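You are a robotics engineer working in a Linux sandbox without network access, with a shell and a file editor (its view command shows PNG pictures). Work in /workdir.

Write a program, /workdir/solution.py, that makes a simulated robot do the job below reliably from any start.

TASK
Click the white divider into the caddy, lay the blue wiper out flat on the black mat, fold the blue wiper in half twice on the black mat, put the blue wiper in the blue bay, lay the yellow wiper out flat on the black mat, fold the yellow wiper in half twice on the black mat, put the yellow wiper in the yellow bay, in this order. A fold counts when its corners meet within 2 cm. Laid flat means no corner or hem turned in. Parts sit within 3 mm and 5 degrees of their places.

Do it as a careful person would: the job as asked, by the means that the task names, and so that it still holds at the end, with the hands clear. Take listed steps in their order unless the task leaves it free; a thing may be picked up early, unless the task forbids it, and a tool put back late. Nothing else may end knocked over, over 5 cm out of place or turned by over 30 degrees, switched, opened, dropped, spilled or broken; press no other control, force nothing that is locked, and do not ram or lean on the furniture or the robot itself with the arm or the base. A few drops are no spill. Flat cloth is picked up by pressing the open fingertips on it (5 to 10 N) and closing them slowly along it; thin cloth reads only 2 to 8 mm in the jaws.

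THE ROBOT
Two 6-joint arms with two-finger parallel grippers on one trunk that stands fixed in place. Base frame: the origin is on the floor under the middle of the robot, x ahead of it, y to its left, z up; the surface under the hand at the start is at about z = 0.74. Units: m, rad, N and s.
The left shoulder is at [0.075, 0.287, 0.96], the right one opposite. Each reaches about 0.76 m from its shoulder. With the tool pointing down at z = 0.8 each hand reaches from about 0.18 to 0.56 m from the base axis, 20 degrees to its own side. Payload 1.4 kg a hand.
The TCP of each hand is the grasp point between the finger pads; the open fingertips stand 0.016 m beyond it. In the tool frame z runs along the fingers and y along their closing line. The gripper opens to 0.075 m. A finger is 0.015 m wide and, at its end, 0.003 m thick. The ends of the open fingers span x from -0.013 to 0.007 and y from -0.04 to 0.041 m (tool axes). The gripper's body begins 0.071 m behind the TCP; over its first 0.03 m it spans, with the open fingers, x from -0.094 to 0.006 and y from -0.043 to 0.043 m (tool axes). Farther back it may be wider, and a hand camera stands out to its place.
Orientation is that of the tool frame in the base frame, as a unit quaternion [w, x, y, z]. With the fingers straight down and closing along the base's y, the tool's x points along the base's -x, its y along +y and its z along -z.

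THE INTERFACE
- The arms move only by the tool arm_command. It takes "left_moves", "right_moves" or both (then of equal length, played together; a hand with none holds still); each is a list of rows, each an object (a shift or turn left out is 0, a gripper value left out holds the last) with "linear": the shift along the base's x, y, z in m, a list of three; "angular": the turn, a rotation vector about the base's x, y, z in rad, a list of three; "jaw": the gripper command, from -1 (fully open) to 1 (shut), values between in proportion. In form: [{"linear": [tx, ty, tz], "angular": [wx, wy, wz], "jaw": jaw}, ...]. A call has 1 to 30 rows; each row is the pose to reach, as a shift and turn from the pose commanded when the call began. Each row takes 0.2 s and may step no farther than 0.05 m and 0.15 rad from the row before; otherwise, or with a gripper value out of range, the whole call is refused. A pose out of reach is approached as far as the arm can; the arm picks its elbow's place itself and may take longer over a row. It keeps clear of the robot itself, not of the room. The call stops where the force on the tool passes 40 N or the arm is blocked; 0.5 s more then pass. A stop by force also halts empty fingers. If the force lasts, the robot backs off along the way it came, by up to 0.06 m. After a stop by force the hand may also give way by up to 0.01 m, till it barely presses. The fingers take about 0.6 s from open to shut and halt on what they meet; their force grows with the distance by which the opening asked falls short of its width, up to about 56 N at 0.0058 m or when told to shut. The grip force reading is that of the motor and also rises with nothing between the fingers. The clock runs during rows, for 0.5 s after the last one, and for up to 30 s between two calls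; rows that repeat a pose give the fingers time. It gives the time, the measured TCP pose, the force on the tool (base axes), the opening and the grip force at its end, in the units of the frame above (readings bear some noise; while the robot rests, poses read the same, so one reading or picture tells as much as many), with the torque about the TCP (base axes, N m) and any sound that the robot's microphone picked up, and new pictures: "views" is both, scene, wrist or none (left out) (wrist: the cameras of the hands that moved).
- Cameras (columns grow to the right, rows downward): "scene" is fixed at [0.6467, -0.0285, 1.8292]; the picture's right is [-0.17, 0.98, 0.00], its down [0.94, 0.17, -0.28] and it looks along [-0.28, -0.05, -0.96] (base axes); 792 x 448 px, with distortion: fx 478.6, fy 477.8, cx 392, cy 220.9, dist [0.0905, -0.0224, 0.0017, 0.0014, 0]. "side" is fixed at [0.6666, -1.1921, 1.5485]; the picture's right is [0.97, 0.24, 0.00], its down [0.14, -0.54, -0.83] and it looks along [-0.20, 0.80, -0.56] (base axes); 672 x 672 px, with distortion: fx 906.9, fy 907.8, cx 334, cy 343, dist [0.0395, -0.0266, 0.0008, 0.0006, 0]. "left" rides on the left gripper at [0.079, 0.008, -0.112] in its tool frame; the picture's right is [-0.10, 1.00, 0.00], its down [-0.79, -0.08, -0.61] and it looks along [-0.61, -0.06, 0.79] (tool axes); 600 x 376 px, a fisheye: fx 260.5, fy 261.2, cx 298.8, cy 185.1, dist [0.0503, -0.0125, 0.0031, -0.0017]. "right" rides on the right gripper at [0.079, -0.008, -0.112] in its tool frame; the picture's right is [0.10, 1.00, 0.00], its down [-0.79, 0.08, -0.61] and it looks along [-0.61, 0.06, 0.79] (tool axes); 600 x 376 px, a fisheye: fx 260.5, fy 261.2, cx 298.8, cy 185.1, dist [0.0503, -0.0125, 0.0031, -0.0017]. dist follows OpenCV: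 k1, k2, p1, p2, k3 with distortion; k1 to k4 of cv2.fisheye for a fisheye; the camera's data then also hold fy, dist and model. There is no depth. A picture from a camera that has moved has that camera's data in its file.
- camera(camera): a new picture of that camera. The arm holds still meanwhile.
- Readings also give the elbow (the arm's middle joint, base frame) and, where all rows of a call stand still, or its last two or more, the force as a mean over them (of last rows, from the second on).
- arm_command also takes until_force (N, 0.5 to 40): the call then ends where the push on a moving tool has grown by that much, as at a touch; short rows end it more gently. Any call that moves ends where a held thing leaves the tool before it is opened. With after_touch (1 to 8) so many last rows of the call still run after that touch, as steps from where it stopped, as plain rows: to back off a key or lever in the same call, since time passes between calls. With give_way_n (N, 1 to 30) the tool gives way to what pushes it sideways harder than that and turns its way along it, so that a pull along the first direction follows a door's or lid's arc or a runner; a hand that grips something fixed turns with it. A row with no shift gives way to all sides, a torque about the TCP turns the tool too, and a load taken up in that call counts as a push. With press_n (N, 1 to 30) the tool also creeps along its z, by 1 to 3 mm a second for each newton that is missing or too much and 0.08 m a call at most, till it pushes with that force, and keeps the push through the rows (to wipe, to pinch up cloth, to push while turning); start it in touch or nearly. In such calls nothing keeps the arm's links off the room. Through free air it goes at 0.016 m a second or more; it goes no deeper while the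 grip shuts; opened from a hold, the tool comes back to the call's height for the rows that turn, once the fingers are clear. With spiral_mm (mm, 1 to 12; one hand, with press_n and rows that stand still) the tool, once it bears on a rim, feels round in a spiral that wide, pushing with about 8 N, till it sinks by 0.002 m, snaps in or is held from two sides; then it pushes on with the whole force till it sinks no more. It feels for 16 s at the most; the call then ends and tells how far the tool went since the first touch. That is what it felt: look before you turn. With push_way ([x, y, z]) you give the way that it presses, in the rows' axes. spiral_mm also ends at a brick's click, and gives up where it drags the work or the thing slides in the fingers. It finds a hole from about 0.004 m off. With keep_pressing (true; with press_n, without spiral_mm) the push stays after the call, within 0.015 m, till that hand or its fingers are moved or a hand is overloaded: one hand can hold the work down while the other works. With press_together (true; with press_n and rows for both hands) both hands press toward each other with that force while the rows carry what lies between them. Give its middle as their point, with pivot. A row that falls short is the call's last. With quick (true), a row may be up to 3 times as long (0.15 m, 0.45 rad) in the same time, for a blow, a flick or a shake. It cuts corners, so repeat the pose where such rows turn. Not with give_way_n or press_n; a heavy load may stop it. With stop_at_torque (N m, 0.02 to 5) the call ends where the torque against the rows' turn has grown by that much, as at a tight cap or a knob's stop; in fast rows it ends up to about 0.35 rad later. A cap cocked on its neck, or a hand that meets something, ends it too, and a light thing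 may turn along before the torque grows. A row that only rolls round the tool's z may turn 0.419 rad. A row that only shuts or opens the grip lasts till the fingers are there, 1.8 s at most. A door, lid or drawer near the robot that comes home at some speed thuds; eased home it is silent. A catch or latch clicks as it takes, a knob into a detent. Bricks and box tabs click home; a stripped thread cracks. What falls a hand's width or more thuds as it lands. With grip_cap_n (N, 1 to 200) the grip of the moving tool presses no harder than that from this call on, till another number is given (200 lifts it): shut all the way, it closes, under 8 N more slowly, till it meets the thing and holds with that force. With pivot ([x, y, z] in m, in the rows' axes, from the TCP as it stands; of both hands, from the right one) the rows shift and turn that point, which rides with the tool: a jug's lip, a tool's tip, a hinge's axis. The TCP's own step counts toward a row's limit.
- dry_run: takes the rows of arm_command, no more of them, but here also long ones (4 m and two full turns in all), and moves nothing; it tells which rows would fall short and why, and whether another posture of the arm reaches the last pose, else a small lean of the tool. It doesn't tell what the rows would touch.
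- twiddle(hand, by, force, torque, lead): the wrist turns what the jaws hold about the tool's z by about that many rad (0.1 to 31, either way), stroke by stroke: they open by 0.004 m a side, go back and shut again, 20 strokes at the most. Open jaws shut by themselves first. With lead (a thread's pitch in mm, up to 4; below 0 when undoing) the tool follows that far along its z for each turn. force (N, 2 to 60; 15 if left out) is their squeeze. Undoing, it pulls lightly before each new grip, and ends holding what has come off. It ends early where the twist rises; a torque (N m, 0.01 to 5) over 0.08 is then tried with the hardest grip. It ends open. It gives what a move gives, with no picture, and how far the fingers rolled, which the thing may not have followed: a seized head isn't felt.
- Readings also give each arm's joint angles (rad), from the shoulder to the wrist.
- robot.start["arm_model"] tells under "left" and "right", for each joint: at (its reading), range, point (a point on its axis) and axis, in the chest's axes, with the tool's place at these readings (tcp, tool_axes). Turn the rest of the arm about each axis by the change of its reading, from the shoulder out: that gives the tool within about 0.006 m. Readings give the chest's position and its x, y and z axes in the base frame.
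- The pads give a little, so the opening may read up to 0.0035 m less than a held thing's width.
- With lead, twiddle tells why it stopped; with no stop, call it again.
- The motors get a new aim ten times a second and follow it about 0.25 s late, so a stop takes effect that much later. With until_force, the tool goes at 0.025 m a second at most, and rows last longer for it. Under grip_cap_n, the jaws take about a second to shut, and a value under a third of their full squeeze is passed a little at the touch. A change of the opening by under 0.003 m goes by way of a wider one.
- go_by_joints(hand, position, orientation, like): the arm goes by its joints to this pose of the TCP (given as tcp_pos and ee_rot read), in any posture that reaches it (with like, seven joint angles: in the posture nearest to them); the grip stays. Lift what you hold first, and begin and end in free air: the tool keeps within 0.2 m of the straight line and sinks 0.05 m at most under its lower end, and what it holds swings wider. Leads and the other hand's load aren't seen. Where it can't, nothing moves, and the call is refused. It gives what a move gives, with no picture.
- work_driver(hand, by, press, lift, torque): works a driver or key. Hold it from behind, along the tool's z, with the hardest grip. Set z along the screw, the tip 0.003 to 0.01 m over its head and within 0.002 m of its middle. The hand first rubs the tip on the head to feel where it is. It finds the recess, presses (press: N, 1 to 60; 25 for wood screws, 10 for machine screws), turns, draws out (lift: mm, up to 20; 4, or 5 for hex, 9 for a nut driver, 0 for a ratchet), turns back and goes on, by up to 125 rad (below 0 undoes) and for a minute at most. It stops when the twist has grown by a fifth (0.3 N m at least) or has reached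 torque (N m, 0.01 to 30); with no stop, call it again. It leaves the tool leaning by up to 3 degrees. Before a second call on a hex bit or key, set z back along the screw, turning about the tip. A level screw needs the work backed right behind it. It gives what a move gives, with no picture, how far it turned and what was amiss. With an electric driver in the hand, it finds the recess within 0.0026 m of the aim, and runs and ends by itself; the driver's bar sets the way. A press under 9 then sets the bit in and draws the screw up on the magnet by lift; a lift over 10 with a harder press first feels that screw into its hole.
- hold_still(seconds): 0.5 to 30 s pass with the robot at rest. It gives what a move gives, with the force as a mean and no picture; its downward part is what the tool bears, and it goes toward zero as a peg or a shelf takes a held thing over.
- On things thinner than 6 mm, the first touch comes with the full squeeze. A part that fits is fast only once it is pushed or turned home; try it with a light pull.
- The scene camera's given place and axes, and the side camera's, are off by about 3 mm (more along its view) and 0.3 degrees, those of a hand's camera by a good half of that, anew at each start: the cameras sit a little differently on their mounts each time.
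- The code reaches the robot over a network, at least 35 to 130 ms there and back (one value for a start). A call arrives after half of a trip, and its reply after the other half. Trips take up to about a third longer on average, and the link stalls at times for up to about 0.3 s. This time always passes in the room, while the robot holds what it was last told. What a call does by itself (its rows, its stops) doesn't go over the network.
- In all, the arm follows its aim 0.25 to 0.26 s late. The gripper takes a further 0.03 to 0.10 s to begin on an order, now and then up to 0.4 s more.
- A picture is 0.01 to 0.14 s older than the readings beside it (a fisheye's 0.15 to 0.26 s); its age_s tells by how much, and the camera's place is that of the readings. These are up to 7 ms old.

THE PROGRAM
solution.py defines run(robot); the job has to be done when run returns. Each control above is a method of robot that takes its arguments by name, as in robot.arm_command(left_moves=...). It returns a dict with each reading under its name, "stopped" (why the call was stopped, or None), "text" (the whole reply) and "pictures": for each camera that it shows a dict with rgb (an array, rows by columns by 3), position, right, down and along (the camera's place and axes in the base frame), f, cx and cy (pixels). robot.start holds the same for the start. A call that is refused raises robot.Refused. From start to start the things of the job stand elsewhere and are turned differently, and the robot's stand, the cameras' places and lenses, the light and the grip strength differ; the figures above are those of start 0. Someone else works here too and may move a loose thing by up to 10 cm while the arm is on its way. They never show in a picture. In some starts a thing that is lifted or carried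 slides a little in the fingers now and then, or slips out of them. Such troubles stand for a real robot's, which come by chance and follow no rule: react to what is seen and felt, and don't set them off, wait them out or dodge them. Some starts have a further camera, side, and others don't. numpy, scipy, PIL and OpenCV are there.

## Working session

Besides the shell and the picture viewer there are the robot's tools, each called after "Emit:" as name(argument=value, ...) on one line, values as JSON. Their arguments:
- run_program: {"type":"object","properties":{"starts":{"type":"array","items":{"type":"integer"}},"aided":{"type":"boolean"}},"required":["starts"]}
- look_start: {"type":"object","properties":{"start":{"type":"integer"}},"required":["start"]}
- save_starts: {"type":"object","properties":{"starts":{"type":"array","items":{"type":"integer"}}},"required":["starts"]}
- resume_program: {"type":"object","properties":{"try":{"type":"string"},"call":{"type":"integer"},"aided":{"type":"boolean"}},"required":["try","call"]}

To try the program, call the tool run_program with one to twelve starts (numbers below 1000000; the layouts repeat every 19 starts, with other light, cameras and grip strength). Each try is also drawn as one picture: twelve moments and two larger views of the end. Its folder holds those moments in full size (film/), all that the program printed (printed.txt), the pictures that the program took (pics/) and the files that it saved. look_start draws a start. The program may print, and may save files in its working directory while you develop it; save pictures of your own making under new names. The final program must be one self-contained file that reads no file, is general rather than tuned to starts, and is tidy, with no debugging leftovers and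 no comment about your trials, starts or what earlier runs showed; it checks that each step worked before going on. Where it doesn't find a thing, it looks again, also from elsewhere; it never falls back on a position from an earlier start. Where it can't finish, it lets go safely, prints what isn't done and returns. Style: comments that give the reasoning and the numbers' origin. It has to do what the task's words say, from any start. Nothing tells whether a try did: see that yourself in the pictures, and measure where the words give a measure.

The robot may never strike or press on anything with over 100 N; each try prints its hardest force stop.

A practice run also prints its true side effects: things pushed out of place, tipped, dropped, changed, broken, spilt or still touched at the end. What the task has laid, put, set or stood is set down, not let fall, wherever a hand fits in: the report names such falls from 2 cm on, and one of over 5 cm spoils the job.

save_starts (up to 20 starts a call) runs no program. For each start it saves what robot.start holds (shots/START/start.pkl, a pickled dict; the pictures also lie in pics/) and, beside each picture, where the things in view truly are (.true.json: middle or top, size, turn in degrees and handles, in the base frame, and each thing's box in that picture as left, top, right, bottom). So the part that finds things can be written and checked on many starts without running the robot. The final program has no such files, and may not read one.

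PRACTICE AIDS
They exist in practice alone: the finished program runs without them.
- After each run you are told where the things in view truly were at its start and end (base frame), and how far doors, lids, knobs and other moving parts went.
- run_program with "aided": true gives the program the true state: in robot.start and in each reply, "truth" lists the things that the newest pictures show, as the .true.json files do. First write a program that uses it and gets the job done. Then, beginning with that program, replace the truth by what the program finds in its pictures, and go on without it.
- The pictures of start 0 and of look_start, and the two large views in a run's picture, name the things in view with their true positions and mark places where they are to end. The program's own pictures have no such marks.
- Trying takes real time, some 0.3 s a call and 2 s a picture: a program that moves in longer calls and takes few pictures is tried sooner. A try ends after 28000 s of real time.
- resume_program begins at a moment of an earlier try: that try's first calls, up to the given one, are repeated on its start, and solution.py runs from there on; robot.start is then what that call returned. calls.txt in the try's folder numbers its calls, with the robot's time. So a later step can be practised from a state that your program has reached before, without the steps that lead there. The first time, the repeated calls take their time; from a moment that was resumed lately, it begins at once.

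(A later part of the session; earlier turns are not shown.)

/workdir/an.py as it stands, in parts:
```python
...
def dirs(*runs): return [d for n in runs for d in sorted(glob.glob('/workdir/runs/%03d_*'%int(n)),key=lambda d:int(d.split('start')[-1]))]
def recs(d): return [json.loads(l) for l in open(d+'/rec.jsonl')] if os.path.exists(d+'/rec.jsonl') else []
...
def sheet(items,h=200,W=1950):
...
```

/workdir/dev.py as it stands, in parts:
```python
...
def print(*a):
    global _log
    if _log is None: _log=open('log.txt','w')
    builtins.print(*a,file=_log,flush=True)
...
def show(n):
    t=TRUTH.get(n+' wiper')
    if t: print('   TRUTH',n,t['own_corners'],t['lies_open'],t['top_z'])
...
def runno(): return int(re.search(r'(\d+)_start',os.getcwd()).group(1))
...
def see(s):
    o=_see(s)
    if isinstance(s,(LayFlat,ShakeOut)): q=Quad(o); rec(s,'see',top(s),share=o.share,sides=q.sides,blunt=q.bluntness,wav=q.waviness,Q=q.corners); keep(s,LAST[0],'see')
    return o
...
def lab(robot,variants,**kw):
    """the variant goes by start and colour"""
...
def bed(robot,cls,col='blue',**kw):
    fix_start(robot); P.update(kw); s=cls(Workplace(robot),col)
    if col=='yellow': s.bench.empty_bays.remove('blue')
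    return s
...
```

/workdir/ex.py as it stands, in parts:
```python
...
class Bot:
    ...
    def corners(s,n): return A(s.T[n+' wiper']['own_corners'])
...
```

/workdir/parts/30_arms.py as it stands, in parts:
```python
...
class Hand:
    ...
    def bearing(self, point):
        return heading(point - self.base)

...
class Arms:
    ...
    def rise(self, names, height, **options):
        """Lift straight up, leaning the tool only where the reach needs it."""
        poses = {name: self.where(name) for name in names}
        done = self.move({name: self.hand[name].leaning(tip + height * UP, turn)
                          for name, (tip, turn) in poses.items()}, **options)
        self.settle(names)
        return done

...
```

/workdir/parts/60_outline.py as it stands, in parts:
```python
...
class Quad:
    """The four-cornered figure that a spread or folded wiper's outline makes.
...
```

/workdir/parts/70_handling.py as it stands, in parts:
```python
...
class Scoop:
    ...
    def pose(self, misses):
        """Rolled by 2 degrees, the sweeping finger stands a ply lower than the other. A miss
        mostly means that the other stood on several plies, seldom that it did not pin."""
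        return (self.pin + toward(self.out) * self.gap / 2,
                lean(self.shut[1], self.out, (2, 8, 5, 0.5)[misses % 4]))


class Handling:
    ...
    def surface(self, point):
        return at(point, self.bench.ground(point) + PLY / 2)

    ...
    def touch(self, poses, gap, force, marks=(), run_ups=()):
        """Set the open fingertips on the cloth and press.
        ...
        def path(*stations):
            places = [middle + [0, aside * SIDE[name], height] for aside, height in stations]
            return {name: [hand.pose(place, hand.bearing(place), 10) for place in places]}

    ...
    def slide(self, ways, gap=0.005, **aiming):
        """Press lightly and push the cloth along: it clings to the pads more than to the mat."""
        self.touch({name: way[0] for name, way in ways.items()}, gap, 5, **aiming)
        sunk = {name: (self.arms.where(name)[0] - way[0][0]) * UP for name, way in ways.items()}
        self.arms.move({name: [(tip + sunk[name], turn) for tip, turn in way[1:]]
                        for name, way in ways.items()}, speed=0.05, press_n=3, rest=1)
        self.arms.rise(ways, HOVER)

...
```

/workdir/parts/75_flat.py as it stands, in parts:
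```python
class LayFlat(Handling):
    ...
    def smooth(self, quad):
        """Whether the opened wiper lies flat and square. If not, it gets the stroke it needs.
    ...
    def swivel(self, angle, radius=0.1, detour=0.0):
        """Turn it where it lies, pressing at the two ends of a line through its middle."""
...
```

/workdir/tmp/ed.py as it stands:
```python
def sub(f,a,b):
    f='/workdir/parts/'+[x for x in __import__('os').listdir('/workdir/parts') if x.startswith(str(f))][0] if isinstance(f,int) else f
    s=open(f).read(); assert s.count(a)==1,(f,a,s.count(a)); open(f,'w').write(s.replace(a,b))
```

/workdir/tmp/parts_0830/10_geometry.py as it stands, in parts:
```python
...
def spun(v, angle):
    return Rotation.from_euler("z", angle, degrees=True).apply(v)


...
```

View /workdir/tmp/a.png

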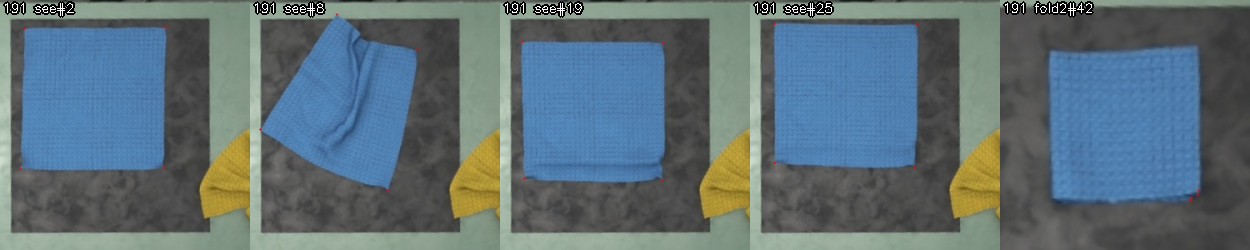

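```bash
cd /workdir; grep "turn/slide" runs/281*/log.txt | cut -c1-180; cd tmp; cat > e8.py <<'E'
from ed import sub
sub(70,'def slide(self, ways, gap=0.005, **aiming):','def slide(self, ways, gap=0.005, force=3, **aiming):')
sub(70,'speed=0.05, press_n=3, rest=1)','speed=0.05, press_n=force, rest=1)')
sub(70,'self.slide(ways, 0.005 if close else 0.03)','self.slide(ways, 0.005 if close else P["tgap"], 3 if close else P["tforce"])')
sub(75,'P["arm"], detour)','P["arm"], detour * P["detour"])')
sub(80,'arm=0.12','arm=0.12, tgap=0.03, tforce=3, detour=0')
E
python3 e8.py; cd ..; cat > solution.py <<'E'
import sys; sys.path[:0]=['/workdir','/workdir/tmp']
from dev import *
@guard
def run(robot):
    s=bed(robot,LayFlat,**[dict(tforce=7),dict(tforce=5,tgap=0.005),dict(tforce=5,arm=0.08)][runno()-282]); s.smooth(Quad(s.see())); q=Quad(s.see()); print('RES',s.outline.share,q.sides,q.angle,q.shear)
E
```

```text
#4 vel/turn/slide/touch/glide t153(+2.1) | l [0.55, 0.0664, 0.7682] F[-0.3, -0.6, 1.3] gap 29.8 g0 | r [0.3795, -0.1143, 0.7635] F[-0.7, 0.4, 2.3] gap 30.0 g0
#5 ivel/turn/slide/touch/stay t154(+1.8) | l [0.5502, 0.0663, 0.7631] F[0.3, -0.27, 5.1] gap 29.8 g0 | r [0.3788, -0.1147, 0.7576] F[-1.14, -0.54, 4.28] gap 30.1 g0
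#6 th/swivel/turn/slide/glide t161(+6.6) | l [0.4001, 0.0562, 0.7613] F[4.2, 0.4, 8.2] gap 29.8 g0 | r [0.5827, -0.1121, 0.7561] F[-1.5, -0.1, 14.2] gap 29.4 g0
#7 ivel/turn/slide/rise/glide t162(+1.2) | l [0.3911, 0.0545, 0.8254] F[-0.3, 0.5, -0.8] gap 29.8 g0 | r [0.5704, -0.1179, 0.8104] F[-6.1, -1.9, -0.3] gap 29.8 g0
```

Emit:
resume_program(try="273_start191", call=45, aided=true)

```text
start 191: the program ran to its end; ended at 145 s after 2 calls; force stops 0; side effects: none; picture: runs/282_start191/film.png
truly, at the start (base frame, m): white divider middle [0.438, -0.227, 0.771], turned 1.0 degrees; blue wiper middle [0.395, 0.321, 0.76], its own corners [[0.341, 0.409, 0.741], [0.361, 0.308, 0.741], [0.394, 0.225, 0.741], [0.461, 0.392, 0.743]], 31% lying open; black mat top [0.52, 0.01, 0.743], turned -90.0 degrees; blue bay top [0.406, -0.36, 0.744], turned -90.0 degrees; yellow wiper middle [0.654, 0.312, 0.756], its own corners [[0.636, 0.361, 0.741], [0.703, 0.306, 0.741], [0.707, 0.198, 0.75], [0.52, 0.35, 0.741]], 36% lying open; yellow bay top [0.594, -0.36, 0.744], turned -90.0 degrees
truly, at the end (base frame, m): white divider middle [0.5, -0.36, 0.775], turned -90.0 degrees; blue wiper middle [0.466, -0.023, 0.744], its own corners [[0.324, 0.12, 0.744], [0.326, -0.162, 0.744], [0.606, -0.17, 0.753], [0.604, 0.116, 0.744]], 99% lying open; black mat top [0.52, 0.01, 0.743], turned -90.0 degrees; blue bay top [0.406, -0.36, 0.744], turned -90.0 degrees; yellow wiper middle [0.654, 0.312, 0.756], its own corners [[0.636, 0.361, 0.741], [0.703, 0.306, 0.741], [0.707, 0.198, 0.75], [0.52, 0.35, 0.741]], 36% lying open; yellow bay top [0.594, -0.36, 0.744], turned -90.0 degrees
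EXC
```

Emit:
resume_program(try="273_start191", call=45, aided=true)

```text
start 191: the program ran to its end; ended at 143 s after 2 calls; force stops 0; side effects: none; picture: runs/283_start191/film.png
truly, at the start (base frame, m): white divider middle [0.438, -0.227, 0.771], turned 1.0 degrees; blue wiper middle [0.395, 0.321, 0.76], its own corners [[0.341, 0.409, 0.741], [0.361, 0.308, 0.741], [0.394, 0.225, 0.741], [0.461, 0.392, 0.743]], 31% lying open; black mat top [0.52, 0.01, 0.743], turned -90.0 degrees; blue bay top [0.406, -0.36, 0.744], turned -90.0 degrees; yellow wiper middle [0.654, 0.312, 0.756], its own corners [[0.636, 0.361, 0.741], [0.703, 0.306, 0.741], [0.707, 0.198, 0.75], [0.52, 0.35, 0.741]], 36% lying open; yellow bay top [0.594, -0.36, 0.744], turned -90.0 degrees
truly, at the end (base frame, m): white divider middle [0.5, -0.36, 0.775], turned -90.0 degrees; blue wiper middle [0.466, -0.023, 0.744], its own corners [[0.324, 0.12, 0.744], [0.326, -0.162, 0.744], [0.606, -0.17, 0.753], [0.604, 0.116, 0.744]], 99% lying open; black mat top [0.52, 0.01, 0.743], turned -90.0 degrees; blue bay top [0.406, -0.36, 0.744], turned -90.0 degrees; yellow wiper middle [0.654, 0.312, 0.756], its own corners [[0.636, 0.361, 0.741], [0.703, 0.306, 0.741], [0.707, 0.198, 0.75], [0.52, 0.35, 0.741]], 36% lying open; yellow bay top [0.594, -0.36, 0.744], turned -90.0 degrees
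EXC
```

Emit:
resume_program(try="273_start191", call=45, aided=true)

```text
start 191: the program ran to its end; ended at 145 s after 2 calls; force stops 0; side effects: none; picture: runs/284_start191/film.png
truly, at the start (base frame, m): white divider middle [0.438, -0.227, 0.771], turned 1.0 degrees; blue wiper middle [0.395, 0.321, 0.76], its own corners [[0.341, 0.409, 0.741], [0.361, 0.308, 0.741], [0.394, 0.225, 0.741], [0.461, 0.392, 0.743]], 31% lying open; black mat top [0.52, 0.01, 0.743], turned -90.0 degrees; blue bay top [0.406, -0.36, 0.744], turned -90.0 degrees; yellow wiper middle [0.654, 0.312, 0.756], its own corners [[0.636, 0.361, 0.741], [0.703, 0.306, 0.741], [0.707, 0.198, 0.75], [0.52, 0.35, 0.741]], 36% lying open; yellow bay top [0.594, -0.36, 0.744], turned -90.0 degrees
truly, at the end (base frame, m): white divider middle [0.5, -0.36, 0.775], turned -90.0 degrees; blue wiper middle [0.466, -0.023, 0.744], its own corners [[0.324, 0.12, 0.744], [0.326, -0.162, 0.744], [0.606, -0.17, 0.753], [0.604, 0.116, 0.744]], 99% lying open; black mat top [0.52, 0.01, 0.743], turned -90.0 degrees; blue bay top [0.406, -0.36, 0.744], turned -90.0 degrees; yellow wiper middle [0.654, 0.312, 0.756], its own corners [[0.636, 0.361, 0.741], [0.703, 0.306, 0.741], [0.707, 0.198, 0.75], [0.52, 0.35, 0.741]], 36% lying open; yellow bay top [0.594, -0.36, 0.744], turned -90.0 degrees
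EXC
```

```bash
cd /workdir; grep -hE "turn/slide/glide|RES|Error" runs/28[234]*/log.txt | cut -c1-170; python3 - <<'E'
import an
an.sheet([(d+'/'+an.recs(d)[-1]['im'],d[-12:]) for d in an.dirs(282,283,284)],250)
E
```

```text
    s=bed(robot,LayFlat,**[dict(tforce=7),dict(tforce=5,tgap=0.005),dict(tforce=5,arm=0.08)][runno()-282]); s.smooth(Quad(s.see())); q=Quad(s.see()); print('RES',s.outlin
TypeError: unsupported operand type(s) for -: 'NoneType' and 'float'
    s=bed(robot,LayFlat,**[dict(tforce=7),dict(tforce=5,tgap=0.005),dict(tforce=5,arm=0.08)][runno()-282]); s.smooth(Quad(s.see())); q=Quad(s.see()); print('RES',s.outlin
TypeError: unsupported operand type(s) for -: 'NoneType' and 'float'
    s=bed(robot,LayFlat,**[dict(tforce=7),dict(tforce=5,tgap=0.005),dict(tforce=5,arm=0.08)][runno()-282]); s.smooth(Quad(s.see())); q=Quad(s.see()); print('RES',s.outlin
TypeError: unsupported operand type(s) for -: 'NoneType' and 'float'
```

View /workdir/tmp/a.png

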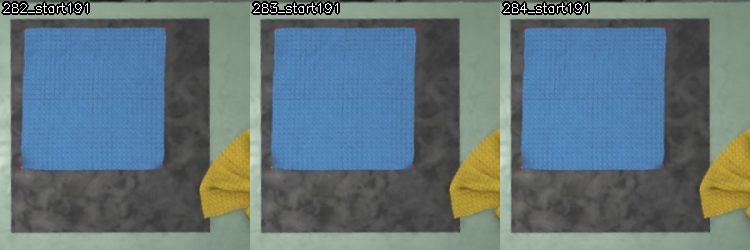

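```bash
cd /workdir; cat > solution.py <<'E'
import sys; sys.path[:0]=['/workdir','/workdir/tmp']
from dev import *
@guard
def run(robot):
    s=bed(robot,LayFlat,rounds=1,**[dict(tforce=7),dict(tforce=3,tgap=0.005),dict(tforce=3,arm=0.08)][runno()-285])
    try: s.run()
    except Trouble: pass
    q=Quad(s.see()); print('RES',s.outline.share,q.sides,q.angle,q.shear)
E
```

```text
(no output)
```

Emit:
resume_program(try="273_start191", call=45, aided=true)

```text
start 191: the program ran to its end; ended at 168 s after 8 calls; force stops 0; side effects: none; picture: runs/285_start191/film.png
truly, at the start (base frame, m): white divider middle [0.438, -0.227, 0.771], turned 1.0 degrees; blue wiper middle [0.395, 0.321, 0.76], its own corners [[0.341, 0.409, 0.741], [0.361, 0.308, 0.741], [0.394, 0.225, 0.741], [0.461, 0.392, 0.743]], 31% lying open; black mat top [0.52, 0.01, 0.743], turned -90.0 degrees; blue bay top [0.406, -0.36, 0.744], turned -90.0 degrees; yellow wiper middle [0.654, 0.312, 0.756], its own corners [[0.636, 0.361, 0.741], [0.703, 0.306, 0.741], [0.707, 0.198, 0.75], [0.52, 0.35, 0.741]], 36% lying open; yellow bay top [0.594, -0.36, 0.744], turned -90.0 degrees
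truly, at the end (base frame, m): white divider middle [0.5, -0.36, 0.775], turned -90.0 degrees; blue wiper middle [0.479, -0.031, 0.746], its own corners [[0.3, -0.095, 0.744], [0.56, -0.207, 0.741], [0.657, 0.056, 0.753], [0.379, 0.123, 0.744]], 92% lying open; black mat top [0.52, 0.01, 0.743], turned -90.0 degrees; blue bay top [0.406, -0.36, 0.744], turned -90.0 degrees; yellow wiper middle [0.654, 0.312, 0.756], its own corners [[0.636, 0.361, 0.741], [0.703, 0.306, 0.741], [0.707, 0.198, 0.75], [0.52, 0.35, 0.741]], 36% lying open; yellow bay top [0.594, -0.36, 0.744], turned -90.0 degrees
```

Emit:
resume_program(try="273_start191", call=45, aided=true)

```text
start 191: the program ran to its end; ended at 168 s after 8 calls; force stops 0; side effects: none; picture: runs/286_start191/film.png
truly, at the start (base frame, m): white divider middle [0.438, -0.227, 0.771], turned 1.0 degrees; blue wiper middle [0.395, 0.321, 0.76], its own corners [[0.341, 0.409, 0.741], [0.361, 0.308, 0.741], [0.394, 0.225, 0.741], [0.461, 0.392, 0.743]], 31% lying open; black mat top [0.52, 0.01, 0.743], turned -90.0 degrees; blue bay top [0.406, -0.36, 0.744], turned -90.0 degrees; yellow wiper middle [0.654, 0.312, 0.756], its own corners [[0.636, 0.361, 0.741], [0.703, 0.306, 0.741], [0.707, 0.198, 0.75], [0.52, 0.35, 0.741]], 36% lying open; yellow bay top [0.594, -0.36, 0.744], turned -90.0 degrees
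truly, at the end (base frame, m): white divider middle [0.5, -0.36, 0.775], turned -90.0 degrees; blue wiper middle [0.473, -0.028, 0.745], its own corners [[0.293, -0.104, 0.744], [0.557, -0.204, 0.742], [0.653, 0.06, 0.753], [0.376, 0.125, 0.744]], 94% lying open; black mat top [0.52, 0.01, 0.743], turned -90.0 degrees; blue bay top [0.406, -0.36, 0.744], turned -90.0 degrees; yellow wiper middle [0.654, 0.312, 0.756], its own corners [[0.636, 0.361, 0.741], [0.703, 0.306, 0.741], [0.707, 0.198, 0.75], [0.52, 0.35, 0.741]], 36% lying open; yellow bay top [0.594, -0.36, 0.744], turned -90.0 degrees
```

Emit:
resume_program(try="273_start191", call=45, aided=true)

```text
start 191: the program ran to its end; ended at 167 s after 8 calls; force stops 0; side effects: none; picture: runs/287_start191/film.png
truly, at the start (base frame, m): white divider middle [0.438, -0.227, 0.771], turned 1.0 degrees; blue wiper middle [0.395, 0.321, 0.76], its own corners [[0.341, 0.409, 0.741], [0.361, 0.308, 0.741], [0.394, 0.225, 0.741], [0.461, 0.392, 0.743]], 31% lying open; black mat top [0.52, 0.01, 0.743], turned -90.0 degrees; blue bay top [0.406, -0.36, 0.744], turned -90.0 degrees; yellow wiper middle [0.654, 0.312, 0.756], its own corners [[0.636, 0.361, 0.741], [0.703, 0.306, 0.741], [0.707, 0.198, 0.75], [0.52, 0.35, 0.741]], 36% lying open; yellow bay top [0.594, -0.36, 0.744], turned -90.0 degrees
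truly, at the end (base frame, m): white divider middle [0.5, -0.36, 0.775], turned -90.0 degrees; blue wiper middle [0.486, -0.025, 0.747], its own corners [[0.307, -0.085, 0.744], [0.545, -0.203, 0.743], [0.667, 0.044, 0.753], [0.398, 0.139, 0.744]], 90% lying open; black mat top [0.52, 0.01, 0.743], turned -90.0 degrees; blue bay top [0.406, -0.36, 0.744], turned -90.0 degrees; yellow wiper middle [0.654, 0.312, 0.756], its own corners [[0.636, 0.361, 0.741], [0.703, 0.306, 0.741], [0.707, 0.198, 0.75], [0.52, 0.35, 0.741]], 36% lying open; yellow bay top [0.594, -0.36, 0.744], turned -90.0 degrees
```

```bash
cd /workdir; grep -hE "turn/slide/glide|RES|Error" runs/28[567]*/log.txt | cut -c1-170; python3 - <<'E'
import an
an.sheet([(d+'/'+an.recs(d)[-1]['im'],d[-12:]) for d in an.dirs(285,286,287)],250)
E
```

```text
#6 th/swivel/turn/slide/glide t161(+5.6) | l [0.4076, 0.0557, 0.761] F[3.5, 0.6, 10.7] gap 29.8 g0 | r [0.5636, -0.1206, 0.7367] F[2.9, -0.5, 0.5] gap 30.0 g0
RES 0.9175623268698064 [0.2846 0.282  0.2841 0.2382] -19.283690303221828 0.0062357792357310765
#6 th/swivel/turn/slide/glide t161(+6.1) | l [0.3979, 0.0536, 0.7613] F[3.0, -0.2, 9.4] gap 5.3 g0 | r [0.5677, -0.1177, 0.75] F[3.4, 0.9, 7.3] gap 4.4 g0
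RES 0.9350692520775626 [0.2818 0.2822 0.2807 0.2476] -18.563797132615054 0.013949726469573752
#6 th/swivel/turn/slide/glide t160(+4.4) | l [0.4296, 0.0287, 0.7619] F[4.7, -0.7, 8.0] gap 29.8 g0 | r [0.531, -0.0969, 0.7427] F[5.3, 1.9, -2.8] gap 30.0 g0
RES 0.8944536780547864 [0.2661 0.2799 0.2827 0.2465] -23.71410366318439 0.005054064948783432
```

View /workdir/tmp/a.png

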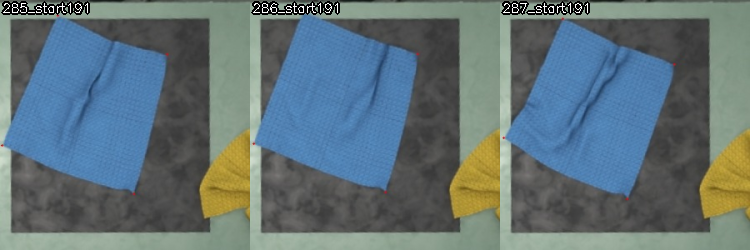

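```bash
cd /workdir/tmp; cat > e9.py <<'E'
from ed import sub
sub(70,'def slide(self, ways, gap=0.005, force=3, **aiming):','def slide(self, ways, gap=0.005, **aiming):')
sub(70,'speed=0.05, press_n=force, rest=1)','speed=0.05, press_n=3, rest=1)')
sub(70,'self.slide(ways, 0.005 if close else P["tgap"], 3 if close else P["tforce"])','self.slide(ways, 0.005 if close else gap)')
sub(70,'angle, detour=0.0):','angle, gap=0.03):')
sub(70,'''            path = [self.surface(mix(middle, goal, share) + np.sin(np.pi * share) * detour
                                 + spun(spot - middle, share * angle)) for share in shares]''','''            path = [self.surface(mix(middle, goal, share) + spun(spot - middle, share * angle))
                    for share in shares]''')
sub(75,'radius=0.1, detour=0.0):','radius=0.1, gap=0.03):')
sub(75,'spots, angle, detour)','spots, angle, gap)')
sub(75,'''            detour = self.bench.mat - mix(quad.middle, self.place, 0.5)  # no corner leaves the mat
            self.swivel(90 if self.gripped == self.HEMS[0] else -90, P["arm"], detour * P["detour"])
''','''            self.swivel(100 if self.gripped == self.HEMS[0] else -100, 0.13, 0.005)
            self.curled = self.HEMS[0]  # turning leaves a ruck in the near hem
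''')
E
python3 e9.py; cd ..; cat > solution.py <<'E'
import sys; sys.path[:0]=['/workdir','/workdir/tmp']
from dev import *
@guard
def run(robot):
    s=bed(robot,ShakeOut)
    for name,i,off in (('right',1,[-0.015,0.008,0.005]),('left',3,[0.015,-0.015,0.005])):
        q=Quad(s.see()); show('blue'); spot=q.corners[i]+off
        s.touch({name:s.hand[name].pose(spot,s.hand[name].bearing(spot),5)},0.005,6); s.arms.rise([name],0.06,speed=0.06)
    s.see(); show('blue')
E
```

```text
(no output)
```

Emit:
resume_program(try="281_start191", call=87, aided=true)

```text
start 191: the program ran to its end; ended at 316 s after 12 calls; force stops 0; side effects: none; picture: runs/288_start191/film.png
truly, at the start (base frame, m): white divider middle [0.438, -0.227, 0.771], turned 1.0 degrees; blue wiper middle [0.395, 0.321, 0.76], its own corners [[0.341, 0.409, 0.741], [0.361, 0.308, 0.741], [0.394, 0.225, 0.741], [0.461, 0.392, 0.743]], 31% lying open; black mat top [0.52, 0.01, 0.743], turned -90.0 degrees; blue bay top [0.406, -0.36, 0.744], turned -90.0 degrees; yellow wiper middle [0.654, 0.312, 0.756], its own corners [[0.636, 0.361, 0.741], [0.703, 0.306, 0.741], [0.707, 0.198, 0.75], [0.52, 0.35, 0.741]], 36% lying open; yellow bay top [0.594, -0.36, 0.744], turned -90.0 degrees
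truly, at the end (base frame, m): white divider middle [0.5, -0.36, 0.775], turned -90.0 degrees; blue wiper middle [0.425, 0.055, 0.747], its own corners [[0.489, 0.123, 0.763], [0.482, 0.126, 0.76], [0.49, 0.12, 0.746], [0.493, 0.118, 0.745]], 27% lying open; black mat top [0.52, 0.01, 0.743], turned -90.0 degrees; blue bay top [0.406, -0.36, 0.744], turned -90.0 degrees; yellow wiper middle [0.654, 0.312, 0.756], its own corners [[0.636, 0.361, 0.741], [0.703, 0.306, 0.741], [0.707, 0.198, 0.75], [0.52, 0.35, 0.741]], 36% lying open; yellow bay top [0.594, -0.36, 0.744], turned -90.0 degrees
```

```bash
cd /workdir; tail -2 runs/281*/calls.txt | cut -c1-100; grep -hE "TRUTH|Error" runs/288*/log.txt | cut -c1-170
```

```text
86 271.1 s arm_command
87 277.7 s arm_command
   TRUTH blue [[0.487, 0.125, 0.763], [0.483, 0.126, 0.76], [0.49, 0.119, 0.746], [0.493, 0.118, 0.745]] 0.27 0.763
   TRUTH blue [[0.489, 0.123, 0.763], [0.482, 0.126, 0.76], [0.49, 0.12, 0.746], [0.493, 0.118, 0.745]] 0.27 0.763
   TRUTH blue [[0.489, 0.123, 0.763], [0.482, 0.126, 0.76], [0.49, 0.12, 0.746], [0.493, 0.118, 0.745]] 0.27 0.763
```

```bash
cd /workdir; cat > solution.py <<'E'
import sys; sys.path[:0]=['/workdir','/workdir/tmp']
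from dev import *
@guard
def run(robot):
    lab(robot,[{}],tries=1,rounds=24,cap=840)
E
```

```text
(no output)
```

Emit:
run_program(starts=[220,221,222,223,224,226,227,228,229,230,233,236], aided=true)

```text
start 220: the program ran to its end; ended at 529 s after 165 calls; force stops 0; side effects: none; picture: runs/289_start220/film.png
truly, at the start (base frame, m): white divider middle [0.37, -0.22, 0.771], turned 0.0 degrees; blue wiper middle [0.295, 0.321, 0.76], its own corners [[0.241, 0.409, 0.741], [0.261, 0.308, 0.741], [0.294, 0.225, 0.741], [0.361, 0.392, 0.743]], 31% lying open; black mat top [0.42, 0.01, 0.743], turned -90.0 degrees; blue bay top [0.306, -0.36, 0.744], turned -90.0 degrees; yellow wiper middle [0.557, 0.359, 0.758], its own corners [[0.553, 0.424, 0.742], [0.609, 0.351, 0.741], [0.625, 0.281, 0.741], [0.429, 0.354, 0.741]], 32% lying open; yellow bay top [0.494, -0.36, 0.744], turned -90.0 degrees; wiper caddy middle [0.4, -0.36, 0.758], turned -90.0 degrees
truly, at the end (base frame, m): white divider middle [0.4, -0.36, 0.775], turned -90.0 degrees; blue wiper middle [0.308, -0.363, 0.748], its own corners [[0.376, -0.294, 0.756], [0.373, -0.292, 0.755], [0.366, -0.291, 0.753], [0.367, -0.296, 0.75]], 26% lying open; black mat top [0.42, 0.01, 0.743], turned -90.0 degrees; blue bay top [0.306, -0.36, 0.744], turned -90.0 degrees; yellow wiper middle [0.503, -0.362, 0.748], its own corners [[0.564, -0.29, 0.747], [0.566, -0.288, 0.752], [0.563, -0.29, 0.753], [0.564, -0.292, 0.746]], 26% lying open; yellow bay top [0.494, -0.36, 0.744], turned -90.0 degrees; wiper caddy middle [0.4, -0.36, 0.758], turned -90.0 degrees

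start 221: the program ran to its end; ended at 641 s after 200 calls; force stops 0; side effects: none; picture: runs/289_start221/film.png
truly, at the start (base frame, m): white divider middle [0.416, -0.331, 0.771], turned -1.0 degrees; blue wiper middle [0.315, 0.232, 0.76], its own corners [[0.25, 0.313, 0.741], [0.281, 0.217, 0.741], [0.328, 0.131, 0.741], [0.38, 0.312, 0.743]], 30% lying open; black mat top [0.47, -0.09, 0.743], turned -90.0 degrees; blue bay top [0.356, -0.46, 0.744], turned -90.0 degrees; yellow wiper middle [0.609, 0.187, 0.757], its own corners [[0.594, 0.265, 0.741], [0.663, 0.197, 0.741], [0.684, 0.088, 0.747], [0.467, 0.2, 0.741]], 38% lying open; yellow bay top [0.544, -0.46, 0.744], turned -90.0 degrees; wiper caddy middle [0.45, -0.46, 0.758], turned -90.0 degrees
truly, at the end (base frame, m): white divider middle [0.45, -0.46, 0.775], turned -90.0 degrees; blue wiper middle [0.365, -0.469, 0.748], its own corners [[0.431, -0.398, 0.754], [0.428, -0.396, 0.753], [0.427, -0.398, 0.748], [0.426, -0.402, 0.746]], 26% lying open; black mat top [0.47, -0.09, 0.743], turned -90.0 degrees; blue bay top [0.356, -0.46, 0.744], turned -90.0 degrees; yellow wiper middle [0.428, 0.027, 0.748], its own corners [[0.498, 0.092, 0.746], [0.489, 0.097, 0.749], [0.493, 0.098, 0.75], [0.495, 0.092, 0.745]], 27% lying open; yellow bay top [0.544, -0.46, 0.744], turned -90.0 degrees; folded blue t-shirt middle [0.452, 0.801, 0.769], turned -89.0 degrees; folded blue t-shirt middle [0.46, 0.792, 0.749], turned -91.0 degrees
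EXC

start 222: the program ran to its end; ended at 505 s after 147 calls; force stops 0; side effects: wiper blue is still touched; picture: runs/289_start222/film.png
truly, at the start (base frame, m): white divider middle [0.445, -0.379, 0.771], turned -2.0 degrees; blue wiper middle [0.338, 0.187, 0.762], its own corners [[0.276, 0.274, 0.741], [0.312, 0.191, 0.741], [0.335, 0.076, 0.744], [0.413, 0.261, 0.743]], 30% lying open; black mat top [0.47, -0.14, 0.743], turned -90.0 degrees; blue bay top [0.356, -0.51, 0.744], turned -90.0 degrees; yellow wiper middle [0.592, 0.119, 0.759], its own corners [[0.548, 0.188, 0.741], [0.638, 0.135, 0.741], [0.677, 0.041, 0.744], [0.482, 0.132, 0.741]], 33% lying open; yellow bay top [0.544, -0.51, 0.744], turned -90.0 degrees; wiper caddy middle [0.45, -0.51, 0.758], turned -90.0 degrees
truly, at the end (base frame, m): white divider middle [0.45, -0.51, 0.775], turned -90.0 degrees; blue wiper middle [0.493, -0.181, 0.746], its own corners [[0.361, -0.319, 0.75], [0.594, -0.311, 0.744], [0.644, -0.051, 0.749], [0.37, -0.043, 0.748]], 92% lying open; black mat top [0.47, -0.14, 0.743], turned -90.0 degrees; blue bay top [0.356, -0.51, 0.744], turned -90.0 degrees; yellow wiper middle [0.592, 0.119, 0.759], its own corners [[0.548, 0.188, 0.741], [0.638, 0.135, 0.741], [0.677, 0.041, 0.744], [0.482, 0.132, 0.741]], 33% lying open; yellow bay top [0.544, -0.51, 0.744], turned -90.0 degrees; wiper caddy middle [0.45, -0.51, 0.758], turned -90.0 degrees

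start 223: the program ran to its end; ended at 640 s after 204 calls; force stops 0; side effects: none; picture: runs/289_start223/film.png
truly, at the start (base frame, m): white divider middle [0.412, -0.226, 0.771], turned 3.0 degrees; blue wiper middle [0.345, 0.321, 0.76], its own corners [[0.291, 0.409, 0.741], [0.311, 0.308, 0.741], [0.344, 0.225, 0.741], [0.411, 0.392, 0.743]], 31% lying open; black mat top [0.47, 0.01, 0.743], turned -90.0 degrees; blue bay top [0.356, -0.36, 0.744], turned -90.0 degrees; yellow wiper middle [0.646, 0.305, 0.756], its own corners [[0.602, 0.373, 0.741], [0.701, 0.328, 0.741], [0.721, 0.206, 0.741], [0.52, 0.295, 0.741]], 36% lying open; yellow bay top [0.544, -0.36, 0.744], turned -90.0 degrees; wiper caddy middle [0.45, -0.36, 0.758], turned -90.0 degrees
truly, at the end (base frame, m): white divider middle [0.45, -0.36, 0.775], turned -90.0 degrees; blue wiper middle [0.357, -0.367, 0.748], its own corners [[0.409, -0.298, 0.768], [0.406, -0.317, 0.752], [0.412, -0.309, 0.779], [0.412, -0.3, 0.775]], 26% lying open; black mat top [0.47, 0.01, 0.743], turned -90.0 degrees; blue bay top [0.356, -0.36, 0.744], turned -90.0 degrees; yellow wiper middle [0.555, -0.366, 0.748], its own corners [[0.625, -0.301, 0.755], [0.625, -0.303, 0.749], [0.624, -0.3, 0.751], [0.622, -0.299, 0.754]], 26% lying open; yellow bay top [0.544, -0.36, 0.744], turned -90.0 degrees; wiper caddy middle [0.45, -0.36, 0.758], turned -90.0 degrees
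EXC

start 224: the program ran to its end; ended at 611 s after 198 calls; force stops 0; side effects: none; picture: runs/289_start224/film.png
truly, at the start (base frame, m): white divider middle [0.467, -0.18, 0.771], turned 1.0 degrees; blue wiper middle [0.324, 0.369, 0.762], its own corners [[0.258, 0.447, 0.741], [0.296, 0.369, 0.741], [0.311, 0.278, 0.741], [0.401, 0.44, 0.743]], 28% lying open; black mat top [0.47, 0.06, 0.743], turned -90.0 degrees; blue bay top [0.356, -0.31, 0.744], turned -90.0 degrees; yellow wiper middle [0.583, 0.338, 0.759], its own corners [[0.56, 0.401, 0.741], [0.643, 0.337, 0.741], [0.662, 0.262, 0.744], [0.449, 0.335, 0.741]], 33% lying open; yellow bay top [0.544, -0.31, 0.744], turned -90.0 degrees; wiper caddy middle [0.45, -0.31, 0.758], turned -90.0 degrees
truly, at the end (base frame, m): white divider middle [0.45, -0.31, 0.775], turned -90.0 degrees; blue wiper middle [0.358, -0.314, 0.747], its own corners [[0.424, -0.243, 0.753], [0.42, -0.24, 0.752], [0.419, -0.238, 0.748], [0.419, -0.242, 0.746]], 27% lying open; black mat top [0.47, 0.06, 0.743], turned -90.0 degrees; blue bay top [0.356, -0.31, 0.744], turned -90.0 degrees; yellow wiper middle [0.554, -0.318, 0.748], its own corners [[0.619, -0.252, 0.759], [0.619, -0.252, 0.761], [0.623, -0.256, 0.763], [0.614, -0.257, 0.753]], 26% lying open; yellow bay top [0.544, -0.31, 0.744], turned -90.0 degrees; wiper caddy middle [0.45, -0.31, 0.758], turned -90.0 degrees
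EXC

start 226: the program ran to its end; ended at 651 s after 201 calls; force stops 0; side effects: none; picture: runs/289_start226/film.png
truly, at the start (base frame, m): white divider middle [0.452, -0.275, 0.771], turned -2.0 degrees; blue wiper middle [0.337, 0.274, 0.761], its own corners [[0.282, 0.363, 0.744], [0.301, 0.276, 0.741], [0.338, 0.164, 0.741], [0.394, 0.344, 0.741]], 28% lying open; black mat top [0.47, -0.04, 0.743], turned -90.0 degrees; blue bay top [0.356, -0.41, 0.744], turned -90.0 degrees; yellow wiper middle [0.576, 0.238, 0.759], its own corners [[0.556, 0.306, 0.741], [0.645, 0.237, 0.741], [0.648, 0.158, 0.747], [0.471, 0.238, 0.743]], 32% lying open; yellow bay top [0.544, -0.41, 0.744], turned -90.0 degrees; wiper caddy middle [0.45, -0.41, 0.758], turned -90.0 degrees
truly, at the end (base frame, m): white divider middle [0.45, -0.41, 0.775], turned -90.0 degrees; blue wiper middle [0.363, -0.417, 0.748], its own corners [[0.43, -0.347, 0.754], [0.425, -0.346, 0.749], [0.424, -0.347, 0.748], [0.422, -0.348, 0.746]], 27% lying open; black mat top [0.47, -0.04, 0.743], turned -90.0 degrees; blue bay top [0.356, -0.41, 0.744], turned -90.0 degrees; yellow wiper middle [0.415, 0.038, 0.747], its own corners [[0.482, 0.1, 0.768], [0.478, 0.098, 0.749], [0.481, 0.103, 0.748], [0.479, 0.103, 0.762]], 27% lying open; yellow bay top [0.544, -0.41, 0.744], turned -90.0 degrees
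EXC

start 227: the program ran to its end; ended at 657 s after 201 calls; force stops 0; side effects: none; picture: runs/289_start227/film.png
truly, at the start (base frame, m): white divider middle [0.493, -0.229, 0.771], turned 6.0 degrees; blue wiper middle [0.366, 0.348, 0.76], its own corners [[0.303, 0.423, 0.741], [0.339, 0.343, 0.741], [0.39, 0.238, 0.741], [0.406, 0.426, 0.742]], 29% lying open; black mat top [0.52, 0.01, 0.743], turned -90.0 degrees; blue bay top [0.406, -0.36, 0.744], turned -90.0 degrees; yellow wiper middle [0.626, 0.246, 0.76], its own corners [[0.622, 0.319, 0.741], [0.69, 0.246, 0.743], [0.684, 0.135, 0.746], [0.54, 0.278, 0.741]], 32% lying open; yellow bay top [0.594, -0.36, 0.744], turned -90.0 degrees; wiper caddy middle [0.5, -0.36, 0.758], turned -90.0 degrees
truly, at the end (base frame, m): white divider middle [0.5, -0.36, 0.775], turned -90.0 degrees; blue wiper middle [0.412, -0.369, 0.747], its own corners [[0.477, -0.3, 0.756], [0.473, -0.296, 0.748], [0.471, -0.297, 0.747], [0.471, -0.297, 0.745]], 27% lying open; black mat top [0.52, 0.01, 0.743], turned -90.0 degrees; blue bay top [0.406, -0.36, 0.744], turned -90.0 degrees; yellow wiper middle [0.599, -0.364, 0.75], its own corners [[0.667, -0.304, 0.755], [0.664, -0.291, 0.755], [0.665, -0.301, 0.747], [0.664, -0.3, 0.753]], 25% lying open; yellow bay top [0.594, -0.36, 0.744], turned -90.0 degrees; wiper caddy middle [0.5, -0.36, 0.758], turned -90.0 degrees
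EXC

start 228: the program ran to its end; ended at 613 s after 184 calls; force stops 0; side effects: none; picture: runs/289_start228/film.png
truly, at the start (base frame, m): white divider middle [0.473, -0.329, 0.771], turned -3.0 degrees; blue wiper middle [0.311, 0.233, 0.759], its own corners [[0.251, 0.325, 0.741], [0.273, 0.221, 0.741], [0.31, 0.146, 0.741], [0.39, 0.306, 0.743]], 31% lying open; black mat top [0.47, -0.09, 0.743], turned -90.0 degrees; blue bay top [0.356, -0.46, 0.744], turned -90.0 degrees; yellow wiper middle [0.608, 0.206, 0.757], its own corners [[0.574, 0.253, 0.741], [0.655, 0.202, 0.741], [0.692, 0.13, 0.741], [0.486, 0.208, 0.741]], 33% lying open; yellow bay top [0.544, -0.46, 0.744], turned -90.0 degrees; wiper caddy middle [0.45, -0.46, 0.758], turned -90.0 degrees
truly, at the end (base frame, m): white divider middle [0.45, -0.46, 0.775], turned -90.0 degrees; blue wiper middle [0.363, -0.469, 0.748], its own corners [[0.427, -0.402, 0.765], [0.426, -0.398, 0.762], [0.423, -0.399, 0.76], [0.414, -0.419, 0.751]], 26% lying open; black mat top [0.47, -0.09, 0.743], turned -90.0 degrees; blue bay top [0.356, -0.46, 0.744], turned -90.0 degrees; yellow wiper middle [0.408, -0.059, 0.744], its own corners [[0.267, 0.084, 0.744], [0.547, 0.073, 0.76], [0.545, -0.205, 0.744], [0.264, -0.2, 0.744]], 100% lying open; yellow bay top [0.544, -0.46, 0.744], turned -90.0 degrees; wiper caddy middle [0.45, -0.46, 0.758], turned -90.0 degrees
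EXC

start 229: the program ran to its end; ended at 593 s after 179 calls; force stops 0; side effects: none; picture: runs/289_start229/film.png
truly, at the start (base frame, m): white divider middle [0.438, -0.227, 0.771], turned 1.0 degrees; blue wiper middle [0.395, 0.321, 0.76], its own corners [[0.341, 0.409, 0.741], [0.361, 0.308, 0.741], [0.394, 0.225, 0.741], [0.461, 0.392, 0.743]], 31% lying open; black mat top [0.52, 0.01, 0.743], turned -90.0 degrees; blue bay top [0.406, -0.36, 0.744], turned -90.0 degrees; yellow wiper middle [0.654, 0.312, 0.756], its own corners [[0.636, 0.361, 0.741], [0.703, 0.306, 0.741], [0.707, 0.198, 0.75], [0.52, 0.35, 0.741]], 36% lying open; yellow bay top [0.594, -0.36, 0.744], turned -90.0 degrees; wiper caddy middle [0.5, -0.36, 0.758], turned -90.0 degrees
truly, at the end (base frame, m): white divider middle [0.5, -0.36, 0.775], turned -90.0 degrees; blue wiper middle [0.42, -0.349, 0.748], its own corners [[0.481, -0.28, 0.747], [0.481, -0.283, 0.745], [0.489, -0.281, 0.758], [0.487, -0.281, 0.753]], 26% lying open; black mat top [0.52, 0.01, 0.743], turned -90.0 degrees; blue bay top [0.406, -0.36, 0.744], turned -90.0 degrees; yellow wiper middle [0.598, -0.344, 0.749], its own corners [[0.654, -0.271, 0.766], [0.644, -0.271, 0.767], [0.654, -0.279, 0.761], [0.656, -0.271, 0.764]], 26% lying open; yellow bay top [0.594, -0.36, 0.744], turned -90.0 degrees; wiper caddy middle [0.5, -0.36, 0.758], turned -90.0 degrees
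EXC

start 230: the program ran to its end; ended at 692 s after 207 calls; force stops 0; side effects: none; picture: runs/289_start230/film.png
truly, at the start (base frame, m): white divider middle [0.424, -0.333, 0.771], turned 2.0 degrees; blue wiper middle [0.321, 0.248, 0.762], its own corners [[0.276, 0.338, 0.741], [0.282, 0.236, 0.741], [0.331, 0.142, 0.741], [0.39, 0.315, 0.743]], 30% lying open; black mat top [0.47, -0.09, 0.743], turned -90.0 degrees; blue bay top [0.356, -0.46, 0.744], turned -90.0 degrees; yellow wiper middle [0.576, 0.195, 0.758], its own corners [[0.566, 0.26, 0.741], [0.625, 0.181, 0.741], [0.621, 0.081, 0.744], [0.458, 0.233, 0.741]], 33% lying open; yellow bay top [0.544, -0.46, 0.744], turned -90.0 degrees; wiper caddy middle [0.45, -0.46, 0.758], turned -90.0 degrees
truly, at the end (base frame, m): white divider middle [0.454, -0.456, 0.775], turned -89.0 degrees; blue wiper middle [0.365, -0.46, 0.748], its own corners [[0.424, -0.386, 0.76], [0.42, -0.384, 0.757], [0.424, -0.383, 0.755], [0.424, -0.387, 0.748]], 26% lying open; black mat top [0.47, -0.09, 0.743], turned -90.0 degrees; blue bay top [0.36, -0.457, 0.744], turned -89.0 degrees; yellow wiper middle [0.421, 0.032, 0.749], its own corners [[0.463, 0.113, 0.745], [0.48, 0.096, 0.754], [0.474, 0.107, 0.75], [0.494, 0.085, 0.749]], 27% lying open; yellow bay top [0.548, -0.455, 0.744], turned -89.0 degrees; folded blue t-shirt middle [0.452, 0.801, 0.769], turned -89.0 degrees; folded blue t-shirt middle [0.46, 0.792, 0.749], turned -91.0 degrees
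EXC

start 233: the program ran to its end; ended at 691 s after 207 calls; force stops 0; side effects: none; picture: runs/289_start233/film.png
truly, at the start (base frame, m): white divider middle [0.347, -0.28, 0.771], turned 1.0 degrees; blue wiper middle [0.259, 0.297, 0.759], its own corners [[0.196, 0.389, 0.741], [0.236, 0.291, 0.741], [0.297, 0.195, 0.741], [0.31, 0.388, 0.743]], 31% lying open; black mat top [0.42, -0.04, 0.743], turned -90.0 degrees; blue bay top [0.306, -0.41, 0.744], turned -90.0 degrees; yellow wiper middle [0.544, 0.201, 0.758], its own corners [[0.528, 0.255, 0.746], [0.593, 0.209, 0.741], [0.62, 0.108, 0.745], [0.427, 0.216, 0.741]], 33% lying open; yellow bay top [0.494, -0.41, 0.744], turned -90.0 degrees; wiper caddy middle [0.4, -0.41, 0.758], turned -90.0 degrees
truly, at the end (base frame, m): white divider middle [0.4, -0.41, 0.775], turned -90.0 degrees; blue wiper middle [0.316, -0.42, 0.748], its own corners [[0.374, -0.349, 0.754], [0.365, -0.364, 0.747], [0.386, -0.354, 0.757], [0.376, -0.352, 0.755]], 26% lying open; black mat top [0.42, -0.04, 0.743], turned -90.0 degrees; blue bay top [0.306, -0.41, 0.744], turned -90.0 degrees; yellow wiper middle [0.547, 0.195, 0.757], its own corners [[0.528, 0.252, 0.747], [0.593, 0.21, 0.741], [0.625, 0.086, 0.744], [0.425, 0.214, 0.741]], 34% lying open; yellow bay top [0.494, -0.41, 0.744], turned -90.0 degrees; wiper caddy middle [0.4, -0.41, 0.758], turned -90.0 degrees; folded blue t-shirt middle [0.402, 0.851, 0.769], turned -89.0 degrees; folded blue t-shirt middle [0.41, 0.842, 0.749], turned -91.0 degrees
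EXC

start 236: the program ran to its end; ended at 604 s after 190 calls; force stops 0; side effects: none; picture: runs/289_start236/film.png
truly, at the start (base frame, m): white divider middle [0.345, -0.264, 0.771], turned 7.0 degrees; blue wiper middle [0.308, 0.305, 0.761], its own corners [[0.249, 0.395, 0.741], [0.286, 0.303, 0.741], [0.305, 0.217, 0.741], [0.375, 0.382, 0.743]], 28% lying open; black mat top [0.47, -0.04, 0.743], turned -90.0 degrees; blue bay top [0.356, -0.41, 0.744], turned -90.0 degrees; yellow wiper middle [0.604, 0.276, 0.757], its own corners [[0.594, 0.358, 0.741], [0.662, 0.286, 0.741], [0.656, 0.169, 0.743], [0.496, 0.314, 0.741]], 33% lying open; yellow bay top [0.544, -0.41, 0.744], turned -90.0 degrees; wiper caddy middle [0.45, -0.41, 0.758], turned -90.0 degrees
truly, at the end (base frame, m): white divider middle [0.45, -0.41, 0.775], turned -90.0 degrees; blue wiper middle [0.352, -0.424, 0.75], its own corners [[0.423, -0.365, 0.745], [0.431, -0.356, 0.748], [0.418, -0.356, 0.745], [0.394, -0.355, 0.752]], 27% lying open; black mat top [0.47, -0.04, 0.743], turned -90.0 degrees; blue bay top [0.356, -0.41, 0.744], turned -90.0 degrees; yellow wiper middle [0.556, -0.418, 0.749], its own corners [[0.629, -0.365, 0.746], [0.633, -0.359, 0.747], [0.634, -0.359, 0.749], [0.627, -0.363, 0.745]], 25% lying open; yellow bay top [0.544, -0.41, 0.744], turned -90.0 degrees; wiper caddy middle [0.45, -0.41, 0.758], turned -90.0 degrees
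EXC
```

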